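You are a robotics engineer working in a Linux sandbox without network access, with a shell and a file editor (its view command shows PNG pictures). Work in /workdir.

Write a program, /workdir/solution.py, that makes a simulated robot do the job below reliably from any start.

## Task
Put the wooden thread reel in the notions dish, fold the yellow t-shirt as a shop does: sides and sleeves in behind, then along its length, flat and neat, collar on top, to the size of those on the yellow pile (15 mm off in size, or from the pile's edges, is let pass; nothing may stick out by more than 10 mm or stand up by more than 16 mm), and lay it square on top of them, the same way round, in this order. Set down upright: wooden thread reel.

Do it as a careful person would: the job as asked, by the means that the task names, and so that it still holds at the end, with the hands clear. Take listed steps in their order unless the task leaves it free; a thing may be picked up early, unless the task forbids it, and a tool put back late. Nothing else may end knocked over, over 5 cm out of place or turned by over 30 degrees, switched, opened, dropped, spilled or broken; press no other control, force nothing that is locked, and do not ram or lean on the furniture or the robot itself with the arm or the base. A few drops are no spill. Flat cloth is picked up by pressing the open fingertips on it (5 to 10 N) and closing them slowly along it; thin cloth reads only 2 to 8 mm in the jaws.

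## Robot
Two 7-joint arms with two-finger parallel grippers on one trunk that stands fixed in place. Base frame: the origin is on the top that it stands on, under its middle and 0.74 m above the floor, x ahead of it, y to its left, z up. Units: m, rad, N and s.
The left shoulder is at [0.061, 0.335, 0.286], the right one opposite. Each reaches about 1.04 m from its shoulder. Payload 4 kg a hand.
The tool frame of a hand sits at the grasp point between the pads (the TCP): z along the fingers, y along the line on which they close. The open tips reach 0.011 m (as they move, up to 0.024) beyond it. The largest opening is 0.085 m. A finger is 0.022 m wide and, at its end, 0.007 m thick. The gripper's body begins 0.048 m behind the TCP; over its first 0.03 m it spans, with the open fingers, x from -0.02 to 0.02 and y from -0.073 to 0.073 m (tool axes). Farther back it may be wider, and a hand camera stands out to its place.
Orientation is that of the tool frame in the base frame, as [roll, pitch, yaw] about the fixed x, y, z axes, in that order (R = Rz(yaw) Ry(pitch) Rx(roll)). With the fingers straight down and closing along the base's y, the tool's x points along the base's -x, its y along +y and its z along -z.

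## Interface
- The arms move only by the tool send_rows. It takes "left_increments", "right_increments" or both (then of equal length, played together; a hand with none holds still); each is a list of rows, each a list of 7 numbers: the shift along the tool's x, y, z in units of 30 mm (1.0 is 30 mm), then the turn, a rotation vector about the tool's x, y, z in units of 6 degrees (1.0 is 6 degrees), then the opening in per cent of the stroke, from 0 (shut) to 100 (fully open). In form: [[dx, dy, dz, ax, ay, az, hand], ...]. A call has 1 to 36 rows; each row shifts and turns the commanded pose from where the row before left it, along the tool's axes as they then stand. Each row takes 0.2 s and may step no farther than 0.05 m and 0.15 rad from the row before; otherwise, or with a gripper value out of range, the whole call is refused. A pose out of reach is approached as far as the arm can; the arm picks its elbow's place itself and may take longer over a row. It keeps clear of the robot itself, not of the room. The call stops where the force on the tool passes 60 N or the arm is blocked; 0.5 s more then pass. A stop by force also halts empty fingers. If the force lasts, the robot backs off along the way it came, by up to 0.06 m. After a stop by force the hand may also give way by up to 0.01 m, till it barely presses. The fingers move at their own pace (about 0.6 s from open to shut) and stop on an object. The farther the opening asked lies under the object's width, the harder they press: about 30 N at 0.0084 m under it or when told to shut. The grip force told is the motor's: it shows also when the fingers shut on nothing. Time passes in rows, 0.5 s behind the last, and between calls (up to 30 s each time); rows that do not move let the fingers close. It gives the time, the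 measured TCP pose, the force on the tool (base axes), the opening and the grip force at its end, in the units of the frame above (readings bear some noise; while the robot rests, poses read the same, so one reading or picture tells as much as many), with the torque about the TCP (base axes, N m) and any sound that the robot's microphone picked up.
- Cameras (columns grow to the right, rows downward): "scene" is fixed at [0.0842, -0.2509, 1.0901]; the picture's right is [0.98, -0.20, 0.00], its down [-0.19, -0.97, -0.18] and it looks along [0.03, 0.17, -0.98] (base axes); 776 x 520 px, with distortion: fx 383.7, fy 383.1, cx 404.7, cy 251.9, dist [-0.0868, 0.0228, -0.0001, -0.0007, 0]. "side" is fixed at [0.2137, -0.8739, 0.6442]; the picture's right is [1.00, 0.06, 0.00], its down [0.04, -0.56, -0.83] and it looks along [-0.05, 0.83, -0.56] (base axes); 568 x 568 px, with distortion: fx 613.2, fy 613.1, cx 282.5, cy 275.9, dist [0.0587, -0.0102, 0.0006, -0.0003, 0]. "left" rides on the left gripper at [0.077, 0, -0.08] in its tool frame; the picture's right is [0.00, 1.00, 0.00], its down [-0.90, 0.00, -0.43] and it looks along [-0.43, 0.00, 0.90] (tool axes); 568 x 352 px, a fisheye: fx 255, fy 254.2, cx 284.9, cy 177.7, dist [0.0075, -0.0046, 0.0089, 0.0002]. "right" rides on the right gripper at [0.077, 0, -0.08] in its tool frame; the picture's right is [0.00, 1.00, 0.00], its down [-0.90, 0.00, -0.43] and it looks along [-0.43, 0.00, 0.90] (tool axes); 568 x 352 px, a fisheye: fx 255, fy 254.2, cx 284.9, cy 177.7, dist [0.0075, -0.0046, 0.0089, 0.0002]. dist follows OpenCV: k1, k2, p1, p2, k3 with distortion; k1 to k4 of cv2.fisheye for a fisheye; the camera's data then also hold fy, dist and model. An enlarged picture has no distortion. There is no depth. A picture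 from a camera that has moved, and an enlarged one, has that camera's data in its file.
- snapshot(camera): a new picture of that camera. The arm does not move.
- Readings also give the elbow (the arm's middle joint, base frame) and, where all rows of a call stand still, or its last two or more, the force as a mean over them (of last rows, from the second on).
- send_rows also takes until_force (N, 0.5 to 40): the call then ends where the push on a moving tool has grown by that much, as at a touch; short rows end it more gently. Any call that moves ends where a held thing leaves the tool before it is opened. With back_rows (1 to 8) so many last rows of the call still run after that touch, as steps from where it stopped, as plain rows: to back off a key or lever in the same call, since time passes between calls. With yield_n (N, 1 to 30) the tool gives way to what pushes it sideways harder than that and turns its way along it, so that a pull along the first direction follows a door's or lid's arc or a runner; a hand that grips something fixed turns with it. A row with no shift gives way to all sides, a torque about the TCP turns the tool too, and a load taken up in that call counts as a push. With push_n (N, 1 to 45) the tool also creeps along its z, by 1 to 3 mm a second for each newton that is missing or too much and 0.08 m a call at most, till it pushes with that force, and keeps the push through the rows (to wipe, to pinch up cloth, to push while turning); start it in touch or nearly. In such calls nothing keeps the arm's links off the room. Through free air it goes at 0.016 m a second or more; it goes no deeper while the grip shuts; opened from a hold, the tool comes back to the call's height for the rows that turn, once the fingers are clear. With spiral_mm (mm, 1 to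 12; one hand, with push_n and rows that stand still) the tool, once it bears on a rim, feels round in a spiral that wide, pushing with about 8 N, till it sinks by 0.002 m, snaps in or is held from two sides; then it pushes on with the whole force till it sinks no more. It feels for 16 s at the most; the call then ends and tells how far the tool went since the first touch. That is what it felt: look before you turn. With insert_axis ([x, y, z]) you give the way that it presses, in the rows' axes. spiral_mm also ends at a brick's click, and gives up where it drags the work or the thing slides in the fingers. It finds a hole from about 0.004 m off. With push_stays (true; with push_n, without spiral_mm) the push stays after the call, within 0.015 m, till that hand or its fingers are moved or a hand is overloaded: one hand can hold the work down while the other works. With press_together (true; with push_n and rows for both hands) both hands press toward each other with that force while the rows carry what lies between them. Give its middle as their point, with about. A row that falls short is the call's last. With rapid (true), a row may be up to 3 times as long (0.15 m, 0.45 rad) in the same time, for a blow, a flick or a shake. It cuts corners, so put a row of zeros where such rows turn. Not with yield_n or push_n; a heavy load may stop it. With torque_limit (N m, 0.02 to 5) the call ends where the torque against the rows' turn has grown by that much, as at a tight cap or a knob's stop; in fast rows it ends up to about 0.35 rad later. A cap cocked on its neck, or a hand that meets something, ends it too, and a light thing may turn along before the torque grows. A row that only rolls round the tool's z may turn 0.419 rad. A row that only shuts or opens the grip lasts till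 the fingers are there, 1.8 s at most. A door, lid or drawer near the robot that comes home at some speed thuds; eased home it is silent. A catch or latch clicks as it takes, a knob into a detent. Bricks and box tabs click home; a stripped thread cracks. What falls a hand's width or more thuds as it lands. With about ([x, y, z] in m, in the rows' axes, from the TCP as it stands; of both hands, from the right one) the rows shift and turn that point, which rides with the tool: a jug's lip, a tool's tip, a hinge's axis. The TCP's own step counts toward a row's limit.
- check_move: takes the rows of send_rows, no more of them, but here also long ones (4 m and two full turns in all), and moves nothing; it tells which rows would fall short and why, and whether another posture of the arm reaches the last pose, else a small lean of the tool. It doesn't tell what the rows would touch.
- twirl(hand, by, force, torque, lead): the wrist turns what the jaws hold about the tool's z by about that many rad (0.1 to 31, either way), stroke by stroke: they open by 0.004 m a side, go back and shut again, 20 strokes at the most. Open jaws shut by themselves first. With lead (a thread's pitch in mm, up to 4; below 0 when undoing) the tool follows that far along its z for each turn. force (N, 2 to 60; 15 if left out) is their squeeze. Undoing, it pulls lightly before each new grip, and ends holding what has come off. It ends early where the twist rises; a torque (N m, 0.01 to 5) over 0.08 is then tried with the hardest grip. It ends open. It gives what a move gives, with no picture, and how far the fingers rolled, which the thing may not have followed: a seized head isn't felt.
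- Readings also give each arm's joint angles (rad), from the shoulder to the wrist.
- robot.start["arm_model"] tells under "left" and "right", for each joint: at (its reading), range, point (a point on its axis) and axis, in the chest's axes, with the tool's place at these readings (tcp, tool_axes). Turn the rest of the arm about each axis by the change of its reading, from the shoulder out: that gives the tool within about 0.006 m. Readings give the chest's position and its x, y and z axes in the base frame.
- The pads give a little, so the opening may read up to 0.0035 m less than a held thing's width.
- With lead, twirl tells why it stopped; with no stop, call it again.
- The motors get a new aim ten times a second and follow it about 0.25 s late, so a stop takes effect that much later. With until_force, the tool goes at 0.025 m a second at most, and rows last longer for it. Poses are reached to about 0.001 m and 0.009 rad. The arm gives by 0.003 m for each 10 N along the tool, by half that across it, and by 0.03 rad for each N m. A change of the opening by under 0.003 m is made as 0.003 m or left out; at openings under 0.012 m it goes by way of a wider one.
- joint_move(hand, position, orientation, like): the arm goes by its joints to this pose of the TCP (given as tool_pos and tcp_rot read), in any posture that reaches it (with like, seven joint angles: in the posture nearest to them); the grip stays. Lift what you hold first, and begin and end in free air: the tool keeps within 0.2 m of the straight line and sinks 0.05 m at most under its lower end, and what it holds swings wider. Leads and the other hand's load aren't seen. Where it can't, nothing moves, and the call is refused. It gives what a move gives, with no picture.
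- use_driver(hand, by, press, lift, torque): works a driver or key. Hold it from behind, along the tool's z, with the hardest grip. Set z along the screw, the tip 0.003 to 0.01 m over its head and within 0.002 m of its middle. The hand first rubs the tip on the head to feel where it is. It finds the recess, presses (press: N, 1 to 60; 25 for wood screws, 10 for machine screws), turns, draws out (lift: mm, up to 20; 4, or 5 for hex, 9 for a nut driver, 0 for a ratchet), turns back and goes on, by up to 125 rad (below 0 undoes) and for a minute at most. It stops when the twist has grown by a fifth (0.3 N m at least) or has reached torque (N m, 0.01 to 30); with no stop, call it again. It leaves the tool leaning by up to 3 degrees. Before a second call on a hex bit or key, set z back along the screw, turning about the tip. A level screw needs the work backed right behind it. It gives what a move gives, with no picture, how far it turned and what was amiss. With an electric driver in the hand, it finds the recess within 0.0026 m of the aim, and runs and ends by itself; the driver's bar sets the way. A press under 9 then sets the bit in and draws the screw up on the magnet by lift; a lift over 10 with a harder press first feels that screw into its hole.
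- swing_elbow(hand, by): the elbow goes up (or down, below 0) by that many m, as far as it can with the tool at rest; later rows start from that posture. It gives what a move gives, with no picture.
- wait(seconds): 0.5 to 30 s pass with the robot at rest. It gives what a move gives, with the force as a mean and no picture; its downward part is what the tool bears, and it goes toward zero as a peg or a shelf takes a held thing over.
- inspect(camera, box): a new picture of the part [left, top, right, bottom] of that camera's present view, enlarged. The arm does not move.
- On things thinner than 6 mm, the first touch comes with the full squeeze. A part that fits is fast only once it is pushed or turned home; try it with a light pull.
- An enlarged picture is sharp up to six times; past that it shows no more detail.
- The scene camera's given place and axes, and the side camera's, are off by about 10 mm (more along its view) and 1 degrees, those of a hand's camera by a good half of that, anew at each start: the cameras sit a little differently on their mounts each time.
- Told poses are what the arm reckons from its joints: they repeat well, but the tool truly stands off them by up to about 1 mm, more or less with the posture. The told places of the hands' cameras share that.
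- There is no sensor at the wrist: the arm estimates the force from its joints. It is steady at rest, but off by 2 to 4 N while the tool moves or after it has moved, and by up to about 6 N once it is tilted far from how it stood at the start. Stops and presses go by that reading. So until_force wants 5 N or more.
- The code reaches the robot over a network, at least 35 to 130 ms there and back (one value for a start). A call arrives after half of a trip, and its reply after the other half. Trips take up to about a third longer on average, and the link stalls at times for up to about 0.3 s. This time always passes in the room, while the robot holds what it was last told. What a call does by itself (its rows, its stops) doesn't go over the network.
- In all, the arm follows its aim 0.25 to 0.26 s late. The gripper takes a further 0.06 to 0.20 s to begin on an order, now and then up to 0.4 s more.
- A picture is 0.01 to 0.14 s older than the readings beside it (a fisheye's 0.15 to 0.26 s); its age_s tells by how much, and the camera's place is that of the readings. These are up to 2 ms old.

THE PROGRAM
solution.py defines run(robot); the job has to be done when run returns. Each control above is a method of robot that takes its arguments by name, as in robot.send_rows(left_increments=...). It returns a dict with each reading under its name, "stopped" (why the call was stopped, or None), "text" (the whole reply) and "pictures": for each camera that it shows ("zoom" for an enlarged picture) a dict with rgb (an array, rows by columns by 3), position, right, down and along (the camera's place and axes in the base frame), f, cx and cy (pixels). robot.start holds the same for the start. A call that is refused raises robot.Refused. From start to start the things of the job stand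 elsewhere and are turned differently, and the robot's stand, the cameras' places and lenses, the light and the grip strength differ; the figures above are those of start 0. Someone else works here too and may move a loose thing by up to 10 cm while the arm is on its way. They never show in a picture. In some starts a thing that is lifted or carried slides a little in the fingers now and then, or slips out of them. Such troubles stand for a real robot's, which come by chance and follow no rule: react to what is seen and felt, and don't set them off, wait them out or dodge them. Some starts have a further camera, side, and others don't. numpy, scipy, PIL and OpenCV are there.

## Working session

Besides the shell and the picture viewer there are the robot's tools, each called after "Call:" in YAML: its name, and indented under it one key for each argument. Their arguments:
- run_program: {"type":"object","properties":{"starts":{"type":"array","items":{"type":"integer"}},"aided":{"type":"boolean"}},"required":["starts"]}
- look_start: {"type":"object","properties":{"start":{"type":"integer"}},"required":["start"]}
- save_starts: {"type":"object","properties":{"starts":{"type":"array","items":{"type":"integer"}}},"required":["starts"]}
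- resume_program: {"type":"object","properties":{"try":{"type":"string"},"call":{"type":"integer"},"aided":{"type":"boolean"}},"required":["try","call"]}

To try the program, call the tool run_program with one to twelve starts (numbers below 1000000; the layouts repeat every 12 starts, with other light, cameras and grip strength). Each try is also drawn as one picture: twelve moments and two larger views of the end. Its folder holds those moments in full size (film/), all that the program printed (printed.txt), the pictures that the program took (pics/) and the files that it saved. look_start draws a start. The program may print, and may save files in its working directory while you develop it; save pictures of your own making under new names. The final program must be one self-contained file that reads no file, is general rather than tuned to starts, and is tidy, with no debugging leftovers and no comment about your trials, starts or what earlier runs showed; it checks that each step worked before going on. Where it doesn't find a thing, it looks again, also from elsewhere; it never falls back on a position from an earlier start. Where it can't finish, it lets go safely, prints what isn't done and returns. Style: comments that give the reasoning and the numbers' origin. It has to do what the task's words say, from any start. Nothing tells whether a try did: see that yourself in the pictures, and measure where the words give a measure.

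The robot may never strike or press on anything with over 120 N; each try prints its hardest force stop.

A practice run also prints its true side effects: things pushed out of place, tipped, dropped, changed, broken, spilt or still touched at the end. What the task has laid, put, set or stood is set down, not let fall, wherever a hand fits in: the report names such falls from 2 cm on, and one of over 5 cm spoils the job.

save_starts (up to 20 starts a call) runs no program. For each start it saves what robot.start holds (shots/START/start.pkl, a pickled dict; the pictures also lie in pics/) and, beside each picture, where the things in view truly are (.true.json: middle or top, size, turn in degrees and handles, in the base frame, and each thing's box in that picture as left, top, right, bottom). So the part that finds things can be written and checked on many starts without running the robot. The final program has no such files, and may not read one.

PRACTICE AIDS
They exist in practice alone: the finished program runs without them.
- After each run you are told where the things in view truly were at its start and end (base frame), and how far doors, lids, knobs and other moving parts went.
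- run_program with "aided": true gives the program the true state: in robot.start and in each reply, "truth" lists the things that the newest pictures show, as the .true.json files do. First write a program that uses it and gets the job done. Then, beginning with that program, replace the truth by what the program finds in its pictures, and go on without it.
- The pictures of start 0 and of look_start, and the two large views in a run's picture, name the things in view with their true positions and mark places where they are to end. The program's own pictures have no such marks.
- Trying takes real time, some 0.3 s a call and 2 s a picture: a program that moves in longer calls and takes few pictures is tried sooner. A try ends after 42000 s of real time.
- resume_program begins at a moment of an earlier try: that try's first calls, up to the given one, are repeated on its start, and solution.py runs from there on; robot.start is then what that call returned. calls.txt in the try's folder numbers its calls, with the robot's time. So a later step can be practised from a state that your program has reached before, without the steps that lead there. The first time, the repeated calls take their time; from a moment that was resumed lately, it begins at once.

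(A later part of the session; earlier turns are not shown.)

```bash
cd /workdir; cat src/c_vision.py src/d_shirt.py
```

```text
# --------------------------------------------------------------------------------------------
# Seeing
# --------------------------------------------------------------------------------------------

class Picture:
    """A camera's picture with its geometry. `seat` is how the camera truly sits on its mount:
    a shift and a turn along its own axes."""

    def __init__(self, data, seat=(0, 0, 0, 0, 0, 0)):
        self.data, self.rgb = data, np.ascontiguousarray(data["rgb"])
        told = np.array([data["right"], data["down"], data["along"]], float)
        self.place = data["position"] + np.array(seat[:3]) @ told
        self.axes = Rotation.from_rotvec(seat[3:]).as_matrix().T @ told
        self.focal = np.array([data["f"], data.get("fy", data["f"])], float)
        self.centre = np.array([data["cx"], data["cy"]], float)
        self.dist, self.fisheye = data.get("dist"), data.get("model") == "fisheye"

    def project(self, points):
        c = (np.asarray(points, float) - self.place) @ self.axes.T
        xy = c[..., :2] / np.maximum(c[..., 2:], 1e-4)
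        if self.dist is not None:
            k, r2 = self.dist, (xy ** 2).sum(-1, keepdims=True)
            if self.fisheye:
                r = np.sqrt(r2) + 1e-12
                t = np.arctan(r)
                t2 = t * t
                xy = xy * t * (1 + t2 * (k[0] + t2 * (k[1] + t2 * (k[2] + t2 * k[3])))) / r
            else:
                r2 = np.minimum(r2, 3.0)
                tangential = np.array([k[3], k[2]])
                xy = xy * (1 + r2 * (k[0] + r2 * (k[1] + r2 * k[4])) + 2 * (xy @ tangential)[..., None]) + r2 * tangential
        return xy * self.focal + self.centre

    def rays(self, pixels):
        xy = (np.asarray(pixels, float).reshape(-1, 1, 2) - self.centre) / self.focal
        if self.dist is not None:
            undo = cv2.fisheye.undistortPoints if self.fisheye else cv2.undistortPoints
            xy = undo(xy, np.eye(3), np.array(self.dist, float))
        d = np.column_stack([xy.reshape(-1, 2), np.ones(len(xy))]) @ self.axes
        return d / np.linalg.norm(d, axis=1, keepdims=True)

    def on_level(self, pixels, z):
        d = self.rays(pixels)
        return (self.place + d * ((z - self.place[2]) / d[:, 2:]))[:, :2]


class Plan:
    """A picture laid out on a level plane: rows run along x, columns along y."""

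    def __init__(self, picture, low, high, z, res):
        self.low, self.res, self.z, self.picture = np.array(low, float), res, z, picture
        self.x, self.y = np.meshgrid(np.arange(low[0], high[0], res), np.arange(low[1], high[1], res), indexing="ij")
        self.map = picture.project(np.stack([self.x, self.y, np.full_like(self.x, z)], -1)).astype(np.float32)
        self.rgb = self.warp(picture.rgb)

    def warp(self, image):
        return cv2.remap(image, self.map[..., 0], self.map[..., 1], cv2.INTER_LINEAR)

    def points(self, mask):
        return np.column_stack([self.x[mask], self.y[mask]])

    def pixel(self, xy):
        """Column and row of base points."""
        return ((np.asarray(xy)[..., :2] - self.low) / self.res)[..., ::-1]

    def sample(self, layer, xy):
        return cv2.remap(layer.astype(np.float32), self.pixel(xy).astype(np.float32)[None], None, cv2.INTER_LINEAR)[0]


def yellowness(rgb):
    """log(green / blue): it hardly changes with shade. Wood gives 0.3 to 0.45, the cloth twice that."""
    smooth = cv2.GaussianBlur(rgb.astype(np.float32), (0, 0), 0.7)
    return np.log((smooth[..., 1] + 6) / (smooth[..., 2] + 6))


def cloth_level(plan):
    """The yellowness half way between the table's and the cloth's in this picture."""
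    values = yellowness(plan.rgb)[(plan.x > 0.06) & (plan.x < 0.40) & (plan.rgb[..., 0] > 70)]
    values = values[values > 0.15]
    level = 0.58
    for _ in range(4):
        wood, cloth = values[values < level], values[values >= level]
        if min(len(wood), len(cloth)) < 200:
            break
        level = (np.median(wood) + np.median(cloth)) / 2
    return level


def filled(mask):
    outlines, _ = cv2.findContours(mask.astype(np.uint8), cv2.RETR_EXTERNAL, cv2.CHAIN_APPROX_NONE)
    return cv2.drawContours(np.zeros(mask.shape, np.uint8), outlines, -1, 1, -1) > 0


def largest(mask):
    count, labels, stats, _ = cv2.connectedComponentsWithStats(mask.astype(np.uint8))
    return labels == 1 + np.argmax(stats[1:, 4]) if count > 1 else np.zeros(mask.shape, bool)


def blobs(mask, least, most):
    count, labels, stats, _ = cv2.connectedComponentsWithStats(mask.astype(np.uint8))
    return [labels == i for i in range(1, count) if least < stats[i, 4] < most]


def disc(radius):
    return cv2.getStructuringElement(cv2.MORPH_ELLIPSE, (2 * radius + 1, 2 * radius + 1))


def blurred(image, sigma):
    return cv2.GaussianBlur(image.astype(np.float32), (0, 0), sigma)


def relief(pictures, low, high, levels, res):
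    """The heights of what lies in several pictures: for each place, the level at which their
    grain agrees best. Also where it agrees well enough to be believed."""
    costs = []
    for z in levels:
        grains = []
        for picture in pictures:
            light = np.log(Plan(picture, low, high, z, res).rgb[..., :2].mean(2) + 5)
            grain = blurred(light, 0.8) - blurred(light, 3)
            grains.append(grain / np.sqrt(blurred(grain ** 2, 3) + 0.004 ** 2))
        costs.append(blurred(np.var(grains, 0), 4))
    best = np.clip(np.argmin(costs, 0), 1, len(levels) - 2)
    below, least, above = (np.take_along_axis(np.array(costs), (best + d)[None], 0)[0] for d in (-1, 0, 1))
    between = np.clip((below - above) / (2 * (below + above - 2 * least) + 1e-9), -1, 1)
    heights = (levels[best] + between * (levels[1] - levels[0])).astype(np.float32)
    sure = least < 0.45 * np.median(costs, 0)
    # A false height stands alone, or at a step; cloth rises smoothly.
    smooth = cv2.morphologyEx(heights, cv2.MORPH_GRADIENT, disc(2)) < 0.007
    return heights, cv2.morphologyEx((sure & smooth).astype(np.uint8), cv2.MORPH_OPEN, disc(4)) > 0


def find_seat(shots):
    """How a hand's camera sits on its mount: the seat under which the table's grain, seen with the
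    hand turned different ways, falls into one place. Solved from coarse grain to fine."""
    low, high, res = (0.0, -0.35), (0.40, 0.41), 0.002
    spread = np.array([0.005] * 3 + [0.009] * 3)        # the stated error of a hand's camera
    plans = [Plan(Picture(shot), low, high, 0.0, res) for shot in shots]
    grid = np.stack([plans[0].x, plans[0].y, 0 * plans[0].x], -1)[::2, ::2].reshape(-1, 3)
    woods, drifts = [], []
    for plan in plans:
        tint = plan.warp(yellowness(plan.picture.rgb))
        wood = (tint > 0.2) & (tint < cloth_level(plan)) & (plan.rgb[..., 0] > 60)
        woods.append(cv2.erode(wood.astype(np.uint8), disc(4)).astype(np.float32))
        moved = [plan.picture.on_level(Picture(plan.picture.data, step).project(grid), 0.0) for step in np.diag(spread) * 0.1]
        drifts.append(np.stack([plan.pixel(m) - plan.pixel(grid) for m in moved], -1) * 10)
    seat = np.zeros(6)
    for sigma in (3.5, 2.0, 1.0):
        layers = []
        for plan, wood in zip(plans, woods):
            light = np.log(plan.rgb.mean(2) + 5) * wood
            fine, coarse = (blurred(light, s) / (blurred(wood, s) + 1e-4) for s in (sigma, 3 * sigma))
            grain = (fine - coarse) * wood
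            grain /= np.sqrt(blurred(grain ** 2, 6 * sigma) / (blurred(wood, 6 * sigma) + 1e-4) + 0.003 ** 2)
            layers.append(np.dstack([grain, *np.gradient(grain)[::-1], cv2.erode(wood, disc(2))]))
        for _ in range(12):
            seen = []
            for layer, drift in zip(layers, drifts):
                where = (plans[0].pixel(grid) + drift @ seat).astype(np.float32)
                sample = cv2.remap(layer, where[None], None, cv2.INTER_LINEAR)[0]
                seen.append((sample[:, 0], (sample[:, 1:3, None] * drift).sum(1), sample[:, 3] > 0.99))
            normal, pull = 30 * np.eye(6), 30 * seat
            for (a, slope_a, valid_a), (b, slope_b, valid_b) in combinations(seen, 2):
                valid = valid_a & valid_b
                miss, slope = (a - b)[valid], (slope_a - slope_b)[valid]
                weighted = slope.T / (1 + (miss / 0.7) ** 2)
                normal, pull = normal + weighted @ slope, pull + weighted @ miss
            seat = seat - 1.5 * np.linalg.solve(normal, pull)      # noise in the slopes shortens the steps
    return seat * spread


# --------------------------------------------------------------------------------------------
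# The shirt's shape
# --------------------------------------------------------------------------------------------

# Half the outline of the shirt when it lies open (m): across from its middle, and up from the
# top of the collar. Neck, collar's end, shoulder, the sleeve's two corners, armpit, hem.
HALF_SHIRT = np.array([(0.0, -0.018), (0.03, -0.014), (0.052, 0.0), (0.127, -0.042), (0.228, -0.105),
                       (0.187, -0.175), (0.140, -0.160), (0.137, -0.390)])
SHIRT = np.vstack([HALF_SHIRT, HALF_SHIRT[:0:-1] * [-1, 1]])
SHIRT_MIDDLE = np.array([0.0, -0.19])


def outside_by(polygon, points):
    """The distance of points from a polygon's outline, below zero inside."""
    a, edge = polygon, np.roll(polygon, -1, 0) - polygon
    d = points[:, None] - a
    f = np.clip((d * edge).sum(-1) / (edge ** 2).sum(-1), 0, 1)
    distance = np.linalg.norm(d - f[..., None] * edge, axis=-1).min(1)
    spans = (d[..., 1] >= 0) != (d[..., 1] >= edge[:, 1])
    crossed = spans & ((d[..., 0] * edge[:, 1] - d[..., 1] * edge[:, 0]) * edge[:, 1] < 0)
    return np.where(crossed.sum(1) % 2 == 1, -distance, distance)


class Lie:
    """How the shirt lies, if it is open but for one straight fold: the place of the collar's top,
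    the bearing from hem to collar, and the fold's line (its inward normal and offset)."""

    def __init__(self, values):
        self.values = np.array(values, float)
        self.origin, self.up = self.values[:2], ray(self.values[2])
        self.across = -left_of(self.up)
        self.normal, self.offset = ray(self.values[3]), self.values[4]
        self.match = 0.0

    def spread(self, own):
        """Where points of the shirt would lie without the fold."""
        return self.origin + np.asarray(own, float) @ np.array([self.across, self.up])

    def own(self, points):
        return (points - self.origin) @ np.array([self.across, self.up]).T

    def depth(self, points):
        return points @ self.normal - self.offset

    def mirrored(self, points):
        return points - 2 * self.depth(points)[..., None] * self.normal

    def place(self, own):
        points = self.spread(own)
        return np.where(self.depth(points)[..., None] < 0, self.mirrored(points), points)

    def pointer(self, own, way):
        """Where a point of the shirt lies, and where a way from it points."""
        point, ahead = self.place([own, np.add(own, np.multiply(way, 0.002))])
        return point, unit(ahead - point)

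    def layers(self, points):
        """How far points lie outside the open part and outside the part folded over."""
        return outside_by(SHIRT, self.own(points)), outside_by(SHIRT, self.own(self.mirrored(points)))

    def outside(self, points):
        return np.maximum(np.minimum(*self.layers(points)), -self.depth(points))


def rough_lies(points, normal, offset):
    """The best pose on a 6 mm raster for a given fold line, by trying every turn and shift."""
    res, wide, deep = 0.006, 160, 84
    along = -left_of(normal)
    start = points.mean(0) @ along - wide / 2 * res
    cells = np.floor(np.column_stack([points @ along - start, points @ normal - offset]) / res).astype(int)
    seen = np.zeros((deep, wide), np.float32)
    seen[np.clip(cells[:, 1], 0, deep - 1), np.clip(cells[:, 0], 0, wide - 1)] = 1
    spectrum, area, best = np.fft.rfft(seen), seen.sum(), []
    for turn in np.radians(np.arange(0, 360, 6)):
        up = ray(turn)
        corners = (SHIRT - SHIRT_MIDDLE) @ np.array([-left_of(up), up]) / res + [wide / 2 - 0.5, deep + 41.5]
        shape = cv2.fillPoly(np.zeros((2 * deep + 42, wide), np.uint8), [np.round(corners * 16).astype(np.int32)], 1, shift=4)
        shape = cv2.erode(shape, np.ones((2, 2), np.uint8)) > 0      # fillPoly draws half a cell too wide
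        depths = np.arange(0, 42, 2)
        folded = np.array([shape[deep + 42 - k:2 * deep + 42 - k] | shape[42 - k:deep + 42 - k][::-1] for k in depths], np.float32)
        common = np.fft.irfft((np.conj(np.fft.rfft(folded)) * spectrum).sum(1), wide)
        match = common / (area + folded.sum((1, 2))[:, None] - common)
        k, shift = np.unravel_index(match.argmax(), match.shape)
        middle = along * (start + (shift + wide / 2) % wide * res) + normal * (offset + depths[k] * res)
        up = along * up[0] + normal * up[1]
        best.append((match.max(), [*(middle - up * SHIRT_MIDDLE[1]), bearing(up), bearing(normal), offset]))
    peaks = [b for i, b in enumerate(best) if b[0] >= max(best[i - 1][0], best[(i + 1) % len(best)][0])]
    return sorted(peaks, key=lambda b: -b[0])[:3]


def fit_lie(view):
    """The once folded shirt that covers the cloth in a view best. The shirt is laid by its fold,
    so that is the long side of the outline which faces the robot, taken with and without its sag."""
    guesses, hull = [], cv2.convexHull(view.cloth.astype(np.float32))
    for sag in (0.008, 0.03):
        corners = cv2.approxPolyDP(hull, sag, True)[:, 0].astype(float)
        sides = np.roll(corners, -1, 0) - corners
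        i = sides[:, 1].argmin()
        normal = left_of(unit(sides[i]))
        guesses += rough_lies(view.cloth, normal, np.percentile(view.cloth @ normal, 1))
    lies = []
    for _, guess in sorted(guesses, key=lambda g: -g[0])[:4]:
        lie = Lie(least_squares(lambda v: Lie(v).outside(view.outline), guess, loss="soft_l1", f_scale=0.003,
                                x_scale=[1, 1, 5, 5, 1], max_nfev=30).x)
        lie.match = view.overlap(lie.outside)
        lies.append(lie)
    return max(lies, key=lambda lie: lie.match)
```

```bash
cd /workdir; cat src/e_scene.py; cat dev/mk.py; cat dev/ex.py; cat dev/lastp.py
```

```text
# --------------------------------------------------------------------------------------------
# The things on the table
# --------------------------------------------------------------------------------------------

TABLE_LOW, TABLE_HIGH = (-0.05, -0.66), (0.415, 0.43)       # the part of the top that is searched
REEL_RADIUS, REEL_HEIGHT = 0.018, 0.05
THREAD_RADIUS, THREAD_LENGTH = 0.016, 0.04      # the yellow part, between the two wooden discs
DISH_WIDTH, DISH_RIM, DISH_FLOOR = 0.10, 0.028, 0.004


class Pile:
    """The top shirt of the pile: its middle, the way from its fold to its collar, and its size."""
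    WIDTH, LENGTH, TOP = 0.18, 0.199, 0.041
    PRINT = np.array([0.002, -0.0604])      # where the white print sits on it, across and up

    def __init__(self, middle, to_collar):
        self.middle, self.up = np.array(middle, float), unit(to_collar)
        self.across = -left_of(self.up)

    def place(self, own):
        return self.middle + np.asarray(own, float) @ np.array([self.across, self.up])

    def own(self, points):
        return (points - self.middle) @ np.array([self.across, self.up]).T

    def rim(self, margin=0.0):
        corners = self.place(np.array([(1, 1), (-1, 1), (-1, -1), (1, -1)]) * [self.WIDTH / 2 + margin, self.LENGTH / 2 + margin])
        return np.linspace(corners, np.roll(corners, -1, 0), 20, endpoint=False).reshape(-1, 2)

    def box(self, margin):
        return np.array([at(p, z) for p in self.rim(margin) for z in (0, self.TOP)])


def garments(picture):
    """The pixels that show yellow cloth, with its print, and those of the print's white alone."""
    tint = yellowness(picture.rgb)
    level = cloth_level(Plan(picture, TABLE_LOW, TABLE_HIGH, 0.02, 0.003))
    yellow = cv2.morphologyEx((tint > level).astype(np.uint8), cv2.MORPH_OPEN, disc(1)) > 0
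    white = (tint < 0.35 * level) & (picture.rgb.min(2) > 0.6 * np.median(picture.rgb[yellow][:, 0])) if yellow.any() else yellow
    return yellow, white


def spot_pile(picture):
    """The pile, roughly: a white print with a yellow rectangle of the right size about it."""
    yellow, white = garments(picture)
    plan = Plan(picture, TABLE_LOW, TABLE_HIGH, Pile.TOP, 0.002)
    yellow, white = (plan.warp(m.astype(np.uint8) * 255) > 127 for m in (yellow, white))
    cloth = (yellow | white).astype(np.float32)
    best = 0.0, None
    for blob in blobs(white, 0.001 / plan.res ** 2, 0.004 / plan.res ** 2):
        for angle in np.radians(np.arange(0, 360, 3)):
            pile = Pile(plan.points(blob).mean(0), ray(angle))
            pile.middle = pile.place(-Pile.PRINT)
            inside, around = (plan.sample(m, pile.rim(margin)).mean() for m, margin in ((cloth, -0.022), (yellow, 0.012)))
            if inside > 0.85 and inside - 0.5 * around > best[0]:
                best = inside - 0.5 * around, pile
    return best[1] if best[0] > 0.7 else None


def measure_pile(pictures, rough):
    """The pile's top shirt. What is cloth in all pictures at that shirt's level gives its sides
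    without the shirt beneath, and so its turn; its edges are rounded, so the print gives its place."""
    prints, common = [], True
    for picture in pictures:
        yellow, white = garments(picture)
        plan = Plan(picture, rough.middle - 0.16, rough.middle + 0.16, Pile.TOP - 0.001, 0.001)
        near = np.hypot(*(np.dstack([plan.x, plan.y]) - rough.place(Pile.PRINT)).T).T < 0.05
        white = largest((plan.warp(white.astype(np.uint8) * 255) > 127) & near)
        if white.sum() < 800:
            return None
        prints.append(plan.points(white).mean(0))
        plan = Plan(picture, rough.middle - 0.16, rough.middle + 0.16, Pile.TOP - 0.010, 0.001)
        common = common & (plan.warp(yellow.astype(np.uint8) * 255) > 127)
    cloth, pile = plan.points(largest(common)), rough
    for _ in range(3):
        own, heights = pile.own(cloth), np.arange(-0.07, 0.061, 0.005)
        rows = [own[(np.abs(own[:, 1] - h) < 0.0025) & (np.abs(own[:, 0]) < 0.11), 0] for h in heights]
        if min(map(len, rows)) < 100:
            return None
        slope, offset = np.polyfit(heights, [(row.min() + row.max()) / 2 for row in rows], 1)
        pile = Pile(np.mean(prints, 0), pile.up + slope * pile.across)
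        pile.middle = pile.place(-Pile.PRINT)
    return pile if abs(offset) < 0.008 else None


def find_dish(picture):
    """The middle of the teal dish, if all of it is in view."""
    plan = Plan(picture, TABLE_LOW, np.add(TABLE_HIGH, 0.04), DISH_RIM * 0.7, 0.0015)
    smooth = blurred(plan.rgb, 0.7)
    teal = (smooth[..., 1] > 1.15 * smooth[..., 0] + 3) & (smooth[..., 2] > 1.1 * smooth[..., 0] + 3)
    points = plan.points(largest(cv2.morphologyEx(teal.astype(np.uint8), cv2.MORPH_OPEN, disc(1))))
    if len(points) < 1000:
        return None
    middle, size, _ = cv2.minAreaRect(points.astype(np.float32))
    return np.array(middle, float) if 0.9 * DISH_WIDTH < min(size) and max(size) < 1.35 * DISH_WIDTH else None


def find_reel(picture, floor=0.0):
    """Where the reel stands upright: a dark hole in an even wooden disc at the reel's height,
    with yellow thread under it on the side toward the camera. It wants a slanting view."""
    tint, level = yellowness(picture.rgb), cloth_level(Plan(picture, TABLE_LOW, TABLE_HIGH, 0.02, 0.003))
    plan = Plan(picture, TABLE_LOW, TABLE_HIGH, floor + REEL_HEIGHT, 0.001)
    light, top_tint = np.log(plan.rgb.mean(2) + 5), plan.warp(tint)
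    hole = blurred(light, 7) - blurred(light, 2)
    peaks = (hole == cv2.dilate(hole, disc(6))) & (hole > 0.06) & (blurred(top_tint, 7) > 0.15)
    circle = ray(np.linspace(0, 2 * np.pi, 24, endpoint=False)).T

    def yellow(points):
        return (cv2.remap(tint, picture.project(points).astype(np.float32)[None], None, cv2.INTER_LINEAR) > level).mean()

    best = 0.0, None
    for point, depth in zip(plan.points(peaks), hole[peaks]):
        ring, toward = point + 0.011 * circle, unit(picture.place[:2] - point)
        even = plan.sample(light, ring).std() < 0.08 and 0.15 < np.median(plan.sample(top_tint, ring)) < level
        thread = [at(point + 0.014 * toward + 0.006 * s * left_of(toward), floor + z) for s in (-1, 0, 1) for z in (0.012, 0.02, 0.028)]
        beside = [at(point + 0.026 * s * left_of(toward), floor + z) for s in (-1, 1) for z in (0.012, 0.028)]
        before = [at(point + d * toward, floor) for d in (0.026, 0.032, 0.038)]     # a shirt's corner goes on there
        if even and yellow(thread) > 0.5 and max(yellow(beside), yellow(before)) < 0.3 and depth > best[0]:
            best = depth, point
    return best[1]


def thread_shape(picture, middle, axis):
    """The pixels in which the thread of a reel shows: the disc nearer to the camera hides a part."""
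    axis = axis * np.sign(axis @ (picture.place - middle))
    side = unit(np.cross(axis, picture.place - middle))
    circle = ray(np.linspace(0, 2 * np.pi, 24, endpoint=False)).T @ np.array([side, np.cross(axis, side)])
    shape = np.zeros(picture.rgb.shape[:2], np.uint8)
    for value, radius, ends in ((1, THREAD_RADIUS, (-THREAD_LENGTH, THREAD_LENGTH)), (0, REEL_RADIUS, (THREAD_LENGTH, REEL_HEIGHT))):
        pixels = picture.project(np.vstack([middle + end / 2 * axis + radius * circle for end in ends]))
        cv2.fillConvexPoly(shape, cv2.convexHull(np.round(pixels * 16).astype(np.int32)), value, shift=4)
    return shape > 0


def find_fallen_reel(picture):
    """The middle and the axis' bearing of a reel that lies on its side: a patch of yellow that
    has the shape of its thread, and is not matched as well by a standing reel."""
    def fit(patch, axis, z):
        seen = middle = picture.on_level(np.argwhere(patch).mean(0)[::-1], z)[0]
        shape = thread_shape(picture, at(middle, z), axis)
        if shape.any():
            middle = 2 * seen - picture.on_level(np.argwhere(shape).mean(0)[::-1], z)[0]
            shape = thread_shape(picture, at(middle, z), axis)
        return (shape & patch).sum() / (shape | patch).sum(), middle

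    for patch in blobs(garments(picture)[0], 120, 8000):
        standing, place = fit(patch, UP, REEL_HEIGHT / 2)
        if standing > 0.25 and (place > TABLE_LOW).all() and (place < TABLE_HIGH).all():
            angles = np.radians(np.arange(0, 180, 4))
            fits = [fit(patch, at(ray(angle), 0), REEL_RADIUS) for angle in angles]
            best = int(np.argmax([match for match, _ in fits]))
            LOG.w('fallen', place.round(3), round(standing, 2), round(fits[best][0], 2), fits[best][1].round(3), round(np.degrees(angles[best])))  #DEV
            if fits[best][0] > max(0.78, standing + 0.05):
                return fits[best][1], angles[best]
    return None


class Eyes:
    """The hands' cameras."""

    def __init__(self, robot, arms):
        self.robot, self.arms = robot, arms
        self.seats = {hand: np.zeros(6) for hand in (arms.left, arms.right)}

    def take(self, hand):
        """A picture is up to 0.26 s older than the pose told with it, so the arm has to stand still."""
        self.robot.wait(seconds=0.6)
        reply = self.robot.snapshot(camera=hand.name)
        LOG.seen(reply)  #DEV
        return Picture(reply["pictures"][hand.name], self.seats[hand])

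    def aim(self, target, heading, distance=0.33, slant=0.25):
        """The aim from which a hand's camera looks at a point, between picture's middle and fingers."""
        level = at(ray(heading), 0)
        x, z = np.cos(slant) * level - np.sin(slant) * UP, -np.sin(slant) * level - np.cos(slant) * UP
        camera = target - distance * unit(z - 0.17 * x)
        return Aim(camera - 0.077 * x + (0.08 + TIPS) * z, heading, STROKE, -slant * ray(heading))

    def tour(self, hand, aims):
        pictures = []
        for aim in aims:
            self.arms.go({hand: aim})
            pictures.append(self.take(hand))
        return pictures

    def circle(self, hand, pile):
        """Pictures of the pile from three sides, two of them from straight over the corners of its
        fold. A camera stands 0.134 m aside from the point that it looks at."""
        targets = [pile.place((u, -0.105)) - 0.134 * ray(heading) for u, heading in ((-0.1, -0.45), (0.1, 0.8))]
        return self.tour(hand, [self.aim(at(target, Pile.TOP), heading)
                                for target, heading in zip(targets + [pile.middle], (-0.45, 0.8, 2.0))])

    def calibrate(self, hand, pictures):
        """Find the camera's seat from these pictures, and give them back corrected."""
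        self.seats[hand] = find_seat([picture.data for picture in pictures])
        return [Picture(picture.data, self.seats[hand]) for picture in pictures]
# mk.py RUN 'python lines' : experiment that restores seats and pile from RUN's log, -> solution.py
import sys,re,ast,subprocess
txt=open(f'/workdir/runs/{sys.argv[1]}/log.txt').read(); i=txt.rindex('\npile [')+1
m=re.match(r'pile \[([^\]]*)\] ([-\d.]+)',txt[i:]); seats=[ast.literal_eval(x) for x in re.findall(r'array\((\[[^\]]*\])',txt[i:])[:2]]
body='\n'.join('    '+l for l in sys.argv[2].split('\n'))
open('/workdir/dev/ex.py','w').write(f'''
def run(robot):
    J=Job(robot); T=J.tailor; A=J.arms; L,R=A.left,A.right; LOG.until=1e9
    J.eyes.seats={{L:np.array({seats[0]}),R:np.array({seats[1]})}}
    T.pile=Pile({[float(v) for v in m[1].split()]},ray(np.radians({m[2]}+90)))
    LOG.w('pile',T.pile.middle,np.degrees(bearing(T.pile.up))-90,J.eyes.seats.values())
{body}
    LOG.w('STEP END')
''')
subprocess.run(['/workdir/dev/build.sh','dev/ex.py'])
def run(robot):
    J=Job(robot); A=J.arms; A.left.aim.lean=-0.42*ray(A.left.aim.heading); A.go({A.left:Aim((0.3,0.2,0.3),0.0,STROKE,UPRIGHT)})
    J.eyes.calibrate(A.left,[J.eyes.take(A.left)]+J.eyes.tour(A.left,[J.eyes.aim(np.array([0.22,0.12,0]),h) for h in (-1.75,-0.45,0.95)]))
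    J.stower.run(); LOG.w('STEP END')
# lastp.py TRY starts : each attempt's last survey, first and second picture, in the pile's frame
exec(open('/workdir/dev/fin2.py').read().split("if __na"+"me__=='__main__':\n  ims")[0])
def attempts(run):
    """for each lay: picture count at its last survey, pile, seat"""
    txt=open(f'/workdir/runs/{run}/log.txt').read(); n=0; out=[]; pile=seat=None; pos=0
    for l in txt.split('\n'):
        if l.startswith('    T ['): n+=1
        elif l.startswith('pile ['):
            m=re.match(r'pile \[([^\]]*)\] ([-\d.]+)',l); pile=Pile([float(v) for v in m[1].split()],ray(np.radians(float(m[2])+90)))
            seat=np.array(ast.literal_eval(re.findall(r'array\((\[[^\]]*\])',txt[pos:pos+600])[1]))
        elif l.startswith('N laid'): out.append([n,pile,seat])
        elif l.startswith('N pats') and out: out[-1][0]=n
        pos+=len(l)+1
    return out
def inpile(f,pile,seat,z=0.055,res=0.00085,h=0.13):
    g=np.arange(-h,h,res); U,V=np.meshgrid(g,-g)
    p=Picture(raw(f),seat); P=pile.place(np.dstack([U,V]))
    m=p.project(np.dstack([P,np.full_like(U,z)])).astype(np.float32)
    im=cv2.remap(p.rgb,m[...,0],m[...,1],cv2.INTER_CUBIC); c=lambda u,v:(int((u+h)/res),int((h-v)/res))
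    cv2.rectangle(im,c(-0.09,0.0995),c(0.09,-0.0995),(0,0,255),1); return im
if __name__=='__main__':
  ims=[]
  for s in sys.argv[2:]:
    run=f'{sys.argv[1]}_start{s}'; F=[f for f in pics(run) if 'zoom' not in f]
    for last,pile,seat in attempts(run):
        for i in (last-3,last-2):
            im=inpile(F[i],pile,seat); cv2.putText(im,s,(2,14),0,0.5,(0,0,0),1); ims.append(im)
  save('a.png',ims,6)
```

```bash
cd /workdir; sed -n 1,90p runs/045_start50/log.txt | cut -c1-210; head -40 runs/045_start50/calls.txt | cut -c1-120
```

```text
[9.3 r6] jump 
    L [0.304, 0.198, 0.323] F[1.6, 1.0, 0.7] gap 85.3 gf 0.1 q[0.51, 0.07, 0.02, 1.75, 0.0, 1.51, -0.49]
[17.1 r12] jump 
    R [0.3, -0.31, 0.364] F[-0.6, 1.1, 0.5] gap 85.3 gf 0.0 q[0.11, -0.17, 0.02, 1.83, 0.01, 1.48, -0.09]
    T [[0.248, -0.148, 0.002], [0.237, -0.214, 0.002], [0.212, -0.264, 0.004], [0.165, -0.157, 0.001]] neck [0.194, -0.242, 0.027] open 0.21 top 0.093 [[0.11, -0.216, 0.017], [0.252, -0.261, 0.003], [0.298, -0.
[22.2 r16] go 16 rows {} arrived=True 
    L [0.213, 0.08, 0.243] F[-0.4, 2.3, 1.0] gap 85.3 gf 0.3 q[0.83, 0.22, -0.4, 1.88, 0.22, 1.28, 0.43]
    T [[0.248, -0.148, 0.002], [0.237, -0.214, 0.002], [0.212, -0.264, 0.004], [0.165, -0.157, 0.001]] neck [0.194, -0.242, 0.027] open 0.21 top 0.093 [[0.11, -0.216, 0.017], [0.252, -0.261, 0.003], [0.298, -0.
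[26.1 r20] go 10 rows {} arrived=True 
    L [0.256, 0.103, 0.243] F[-2.3, 1.0, 0.6] gap 85.3 gf 0.1 q[0.67, 0.24, -0.13, 1.84, -0.05, 1.31, -0.34]
    T [[0.248, -0.148, 0.002], [0.237, -0.214, 0.002], [0.212, -0.264, 0.004], [0.165, -0.157, 0.001]] neck [0.194, -0.242, 0.027] open 0.21 top 0.093 [[0.11, -0.216, 0.017], [0.252, -0.261, 0.003], [0.298, -0.
[30.1 r24] go 10 rows {} arrived=True 
    L [0.245, 0.15, 0.243] F[1.0, -0.8, -0.3] gap 85.3 gf 0.0 q[0.6, 0.07, 0.08, 2.05, -0.22, 1.19, -1.37]
    T [[0.248, -0.148, 0.002], [0.237, -0.214, 0.002], [0.212, -0.264, 0.004], [0.165, -0.157, 0.001]] neck [0.194, -0.242, 0.027] open 0.21 top 0.093 [[0.11, -0.216, 0.017], [0.252, -0.261, 0.003], [0.298, -0.
[34.5 r29] go 9 rows {} arrived=True 
    L [0.304, 0.197, 0.324] F[-0.1, 0.5, -0.8] gap 85.3 gf 0.1 q[0.54, 0.08, 0.04, 1.74, 0.0, 1.52, -0.5]
    T [[0.248, -0.148, 0.002], [0.237, -0.214, 0.002], [0.212, -0.264, 0.004], [0.165, -0.157, 0.001]] neck [0.194, -0.242, 0.027] open 0.21 top 0.093 [[0.11, -0.216, 0.017], [0.252, -0.261, 0.003], [0.298, -0.
fallen [0.176 0.342] 0.76 0.5 [0.192 0.33 ] 144
reel (array([0.31421155, 0.34794232]), array([0.178, 0.342]), None)
[38.2 r33] go 6 rows {} arrived=True 
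    L [0.231, 0.346, 0.141] F[-0.4, 1.1, -0.1] gap 85.3 gf 0.1 q[0.18, 0.33, 0.32, 2.25, -0.07, 1.02, 0.13]
    T [[0.248, -0.148, 0.002], [0.237, -0.214, 0.002], [0.212, -0.264, 0.004], [0.165, -0.157, 0.001]] neck [0.194, -0.242, 0.027] open 0.21 top 0.093 [[0.11, -0.216, 0.017], [0.252, -0.261, 0.003], [0.298, -0.
[40.6 r36] go 2 rows {} arrived=True 
    L [0.21, 0.345, 0.096] F[0.0, 0.2, 1.5] gap 64.3 gf 0.0 q[0.15, 0.43, 0.29, 2.37, -0.11, 0.81, 0.18]
[43.3 r38] go 2 rows {'until_force': 15} arrived=True 
    L [0.188, 0.344, 0.051] F[0.1, 0.1, 0.8] gap 64.3 gf 0.0 q[0.1, 0.56, 0.24, 2.47, -0.17, 0.58, 0.23]
[45.1 r39] go 4 rows {} arrived=True 
    L [0.188, 0.344, 0.051] F[0.1, 0.5, 0.7] gap 30.4 gf 0.0 q[0.09, 0.57, 0.24, 2.46, -0.17, 0.58, 0.24]
STEP MISHAP the reel is not in the fingers
[47.5 r41] go 8 rows {} arrived=True 
    L [0.227, 0.346, 0.132] F[-0.9, 0.7, -0.4] gap 48.4 gf 0.0 q[0.15, 0.35, 0.3, 2.27, -0.07, 0.98, 0.14]
[49.3 r42] go 6 rows {} arrived=True 
    L [0.304, 0.198, 0.324] F[0.0, 2.1, -1.5] gap 85.3 gf 0.1 q[0.55, 0.07, 0.05, 1.75, 0.0, 1.51, -0.5]
    T [[0.248, -0.148, 0.002], [0.237, -0.214, 0.002], [0.212, -0.264, 0.004], [0.165, -0.157, 0.001]] neck [0.194, -0.242, 0.027] open 0.21 top 0.093 [[0.11, -0.216, 0.017], [0.252, -0.261, 0.003], [0.298, -0.
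fallen [0.12  0.399] 0.81 0.72 [0.135 0.384] 132
reel (array([0.31449997, 0.34724998]), array([0.121, 0.398]), None)
[53.1 r46] go 8 rows {} arrived=False stopped in row 8 (left hand): the arm was blocked; the commanded pose is now the measured one
    >> the left forearm leant on something, up to 41 N
    >> stops so far: 1
    >> stopped in row 8 (left hand): the arm was blocked; the commanded pose is now the measured one
    L [0.195, 0.39, 0.174] F[-1.1, 0.1, -0.2] gap 85.3 gf 0.2 q[-0.13, 0.19, 0.55, 2.3, -0.17, 1.12, 0.2]
STEP MISHAP stopped in row 8 (left hand): the arm was blocked; the commanded pose is now the measured one
[55.5 r48] go 9 rows {} arrived=True 
    >> the left forearm leant on something, up to 16 N
    >> stops so far: 1
    L [0.223, 0.42, 0.256] F[-1.1, -0.8, -1.0] gap 85.3 gf 0.1 q[-0.15, 0.22, 0.6, 1.99, -0.14, 1.52, 0.0]
[58.5 r50] go 11 rows {} arrived=True 
    >> stops so far: 1
    L [0.305, 0.197, 0.324] F[-0.5, 2.0, -0.1] gap 85.3 gf 0.1 q[0.52, 0.08, 0.03, 1.74, 0.0, 1.52, -0.49]
    T [[0.248, -0.148, 0.002], [0.237, -0.214, 0.002], [0.212, -0.264, 0.004], [0.165, -0.157, 0.001]] neck [0.194, -0.242, 0.027] open 0.21 top 0.093 [[0.11, -0.216, 0.017], [0.252, -0.261, 0.003], [0.298, -0.
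fallen [0.12  0.399] 0.84 0.74 [0.136 0.385] 136
reel (array([0.31450003, 0.34725001]), array([0.122, 0.398]), None)
[62.4 r54] go 8 rows {} arrived=False stopped in row 8 (left hand): the arm was blocked; the commanded pose is now the measured one
    >> the left forearm leant on something, up to 53 N
    >> hardest press of base, trunk or arm so far: 36 N
    >> stops so far: 2
    >> stopped in row 8 (left hand): the arm was blocked; the commanded pose is now the measured one
    L [0.195, 0.397, 0.168] F[-2.2, -1.4, -1.0] gap 85.3 gf 0.1 q[-0.17, 0.23, 0.53, 2.29, -0.16, 1.12, 0.2]
STEP MISHAP stopped in row 8 (left hand): the arm was blocked; the commanded pose is now the measured one
[63.4 r55] go 9 rows {} arrived=False stopped in row 2 (left hand): the arm was blocked; the commanded pose is now the measured one
    >> the left forearm leant on something, up to 35 N
    >> hardest press of base, trunk or arm so far: 36 N
    >> stops so far: 3
    >> stopped in row 2 (left hand): the arm was blocked; the commanded pose is now the measured one
    L [0.195, 0.397, 0.168] F[-1.7, -1.5, 0.1] gap 85.3 gf 0.0 q[-0.18, 0.26, 0.54, 2.27, -0.18, 1.14, 0.18]
[65.8 r56] go 9 rows {} arrived=True 
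    >> the left forearm leant on something, up to 7 N
    >> hardest press of base, trunk or arm so far: 36 N
    >> stops so far: 3
    L [0.362, 0.299, 0.284] F[-1.0, 1.3, -0.8] gap 85.3 gf 0.1 q[0.28, 0.08, 0.2, 1.86, -0.02, 1.28, -0.08]
    T [[0.248, -0.148, 0.002], [0.237, -0.214, 0.002], [0.212, -0.264, 0.004], [0.165, -0.157, 0.001]] neck [0.194, -0.242, 0.027] open 0.21 top 0.093 [[0.11, -0.216, 0.017], [0.252, -0.261, 0.003], [0.298, -0.
fallen [0.119 0.4  ] 0.86 0.73 [0.14  0.396] 172
reel (array([0.31340384, 0.3474808 ]), array([0.121, 0.4  ]), None)
[70.1 r61] go 11 rows {} arrived=False stopped in row 10 (left hand): the arm was blocked; the commanded pose is now the measured one
    >> the left forearm leant on something, up to 41 N
    >> hardest press of base, trunk or arm so far: 36 N
    >> stops so far: 4
    >> stopped in row 10 (left hand): the arm was blocked; the commanded pose is now the measured one
    L [0.206, 0.417, 0.161] F[1.2, -0.7, 0.8] gap 85.3 gf 0.1 q[-0.22, 0.29, 0.54, 2.24, -0.18, 1.12, 0.24]
STEP MISHAP stopped in row 10 (left hand): the arm was blocked; the commanded pose is now the measured one
[72.5 r63] go 9 rows {} arrived=True 
    >> the left forearm leant on something, up to 7 N
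    >> hardest press of base, trunk or arm so far: 36 N
    >> stops so far: 4
    L [0.233, 0.436, 0.238] F[-1.3, -22.7, -14.7] gap 82.8 gf 0.1 q[-0.22, 0.29, 0.58, 1.97, -0.16, 1.49, 0.06]
[75.9 r65] go 10 rows {} arrived=True 
    >> hardest press of base, trunk or arm so far: 36 N
    >> stops so far: 4
    L [0.363, 0.31, 0.287] F[-0.1, 1.4, 0.5] gap 85.3 gf 0.0 q[0.25, 0.07, 0.19, 1.86, -0.0, 1.29, -0.05]
    T [[0.248, -0.148, 0.002], [0.237, -0.214, 0.002], [0.212, -0.264, 0.004], [0.165, -0.157, 0.001]] neck [0.194, -0.242, 0.027] open 0.21 top 0.093 [[0.11, -0.216, 0.017], [0.252, -0.261, 0.003], [0.298, -0.
1 9.3 s joint_move
2 17.1 s joint_move
3 18.3 s wait
4 18.4 s snapshot
5 22.2 s send_rows
6 23.4 s wait
7 23.5 s snapshot
8 26.1 s send_rows
9 27.3 s wait
10 27.4 s snapshot
11 30.1 s send_rows
12 31.2 s wait
13 31.4 s snapshot
14 34.5 s send_rows
15 35.8 s wait
16 35.9 s snapshot
17 38.2 s send_rows
18 39.4 s wait
19 39.5 s snapshot
20 40.6 s send_rows
21 43.3 s send_rows
22 45.1 s send_rows
23 47.5 s send_rows
24 49.3 s send_rows
25 50.5 s wait
26 50.6 s snapshot
27 53.1 s send_rows
28 55.5 s send_rows
29 58.5 s send_rows
30 59.7 s wait
31 59.8 s snapshot
32 62.4 s send_rows
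33 63.4 s send_rows
34 65.8 s send_rows
35 67.0 s wait
36 67.1 s snapshot
37 70.1 s send_rows
38 72.5 s send_rows
39 75.9 s send_rows
40 77.1 s wait
```

```bash
cd /workdir; grep -h "^reel (" runs/045_*/log.txt runs/042_*/log.txt | cut -c1-140 | sort | uniq | head -50; ls runs/045_start50 runs/045_start50/film; cat dev/dry.py | head -70
```

```text
reel (array([0.28171003, 0.30827999]), array([0.177, 0.288]), None)
reel (array([0.28212222, 0.30843711]), array([0.173, 0.384]), None)
reel (array([0.2835108 , 0.36876485]), array([0.169, 0.371]), None)
reel (array([0.28989643, 0.34475148]), array([0.187, 0.37 ]), None)
reel (array([0.29497975, 0.33437836]), array([0.149, 0.305]), None)
reel (array([0.29578891, 0.29713911]), array([0.192, 0.326]), None)
reel (array([0.29663572, 0.34386992]), array([0.195, 0.321]), None)
reel (array([0.30000901, 0.35569918]), array([0.17 , 0.323]), None)
reel (array([0.30093047, 0.33542556]), array([0.192, 0.353]), None)
reel (array([0.31311542, 0.34742308]), array([0.12, 0.4 ]), None)
reel (array([0.31340384, 0.3474808 ]), array([0.121, 0.4  ]), None)
reel (array([0.31357694, 0.34736541]), array([0.121, 0.399]), None)
reel (array([0.31403849, 0.3458077 ]), array([0.122, 0.399]), None)
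reel (array([0.31421152, 0.34569228]), array([0.122, 0.398]), None)
reel (array([0.31421155, 0.34794232]), array([0.178, 0.342]), None)
reel (array([0.31437162, 0.34583712]), array([0.121, 0.399]), None)
reel (array([0.31449997, 0.34724998]), array([0.121, 0.398]), None)
reel (array([0.31450003, 0.34725001]), array([0.122, 0.398]), None)
reel (array([0.31776965, 0.32458147]), array([0.205, 0.329]), None)
reel (array([0.33031395, 0.31000328]), array([0.156, 0.344]), None)
reel (array([0.33775002, 0.36374995]), array([0.17 , 0.364]), None)
runs/045_start50:
calls.txt
film
film.png
log.txt
pics
printed.txt
solution.py

runs/045_start50/film:
00_0s.png
01_17s.png
02_27s.png
03_35s.png
04_47s.png
05_58s.png
06_73s.png
07_85s.png
08_96s.png
09_102s.png
10_119s.png
11_131s.png
"""Dry run of solution.py against a fake robot: ideal motion, fixed pictures. Catches coding errors and row limits."""
import sys,pickle,numpy as np,os,importlib.util,json,tempfile
sys.path.insert(0,'/workdir/dev')
from cam import load
from scipy.spatial.transform import Rotation as Rot
class Fake:
    class Refused(Exception): pass
    def __init__(s,start=0,pic='/workdir/runs/004_start0/pics/006_left'):
        s.start=pickle.load(open(f'/workdir/shots/{start}/start.pkl','rb')); s.r=dict(s.start); s.pic=load(pic)
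        s.start['truth']=s.r['truth']=json.load(open(f'/workdir/shots/{start}/pics/000_scene.true.json'))['things']
    def send_rows(s,left_increments=None,right_increments=None,**k):
        s.r=dict(s.r)
        for h,rows in (('left',left_increments),('right',right_increments)):
            if not rows: continue
            json.dumps(rows); assert len(rows)<=36
            p=np.array(s.r[h+'_tool_pos']); R=Rot.from_euler('xyz',s.r[h+'_tcp_rot'])
            for r in rows:
                r=np.array(r); assert np.linalg.norm(r[:3])*0.03<=(0.15 if k.get('rapid') else 0.05) and np.linalg.norm(r[3:6])*np.radians(6)<=0.15 and 0<=r[6]<=100,r
                p=p+R.apply(r[:3]*0.03); R=R*Rot.from_rotvec(r[3:6]*np.radians(6))
            s.r[h+'_tool_pos']=p.tolist(); s.r[h+'_tcp_rot']=R.as_euler('xyz').tolist(); s.r[h+'_finger_gap']=max(r[6]*0.00085,0.004); n=len(rows)
        s.r['clock']+=n*0.2+0.6; return s.r
    def joint_move(s,hand,position,orientation,like):
        json.dumps([position,orientation,like]); s.r=dict(s.r); s.r[hand+'_tool_pos']=position; s.r[hand+'_tcp_rot']=orientation; s.r[hand+'_joint angles']=like; return s.r
    def snapshot(s,camera): return {**s.r,'pictures':{camera:s.pic}}
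    def inspect(s,camera,box): return {**s.r,'pictures':{'zoom':s.pic}}
    def wait(s,seconds): return s.r
if __name__=='__main__':
    spec=importlib.util.spec_from_file_location('sol','/workdir/solution.py'); m=importlib.util.module_from_spec(spec); spec.loader.exec_module(m)
    os.chdir(tempfile.mkdtemp()); m.run(Fake(*([0,sys.argv[1]] if len(sys.argv)>1 else []))); os.system("grep '^\\[' log.txt | cut -c1-80")
```

```bash
cd /workdir; python3 dev/mont.py pics/a.png 2 700 runs/045_start50/film/05_58s.png runs/045_start50/film/06_73s.png runs/045_start50/pics/$(ls runs/045_start50/pics | grep left.png | sed -n 8p) runs/045_start50/pics/$(ls runs/045_start50/pics | grep left.png | sed -n 9p); cat dev/mont.py | head -20
```

```text
import sys,cv2,numpy as np
# mont.py out cols width files...
out,cols,w=sys.argv[1],int(sys.argv[2]),int(sys.argv[3])
ims=[]
for f in sys.argv[4:]:
    im=cv2.imread(f); im=cv2.resize(im,(w,int(im.shape[0]*w/im.shape[1])),interpolation=cv2.INTER_AREA if w<im.shape[1] else cv2.INTER_CUBIC)
    t='/'.join(f.split('/')[-3:]).replace('/pics','').replace('.png','').replace('runs/','')
    cv2.putText(im,t,(3,13),0,0.42,(0,0,0),3);cv2.putText(im,t,(3,13),0,0.42,(255,255,255),1); ims.append(im)
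rows=[]
for i in range(0,len(ims),cols):
    r=ims[i:i+cols]; h=max(x.shape[0] for x in r)
    r=[cv2.copyMakeBorder(x,0,h-x.shape[0],0,0,0) for x in r]+[np.zeros((h,w,3),np.uint8)]*(cols-len(r))
    rows.append(np.hstack(r))
cv2.imwrite(out,np.vstack(rows))
```

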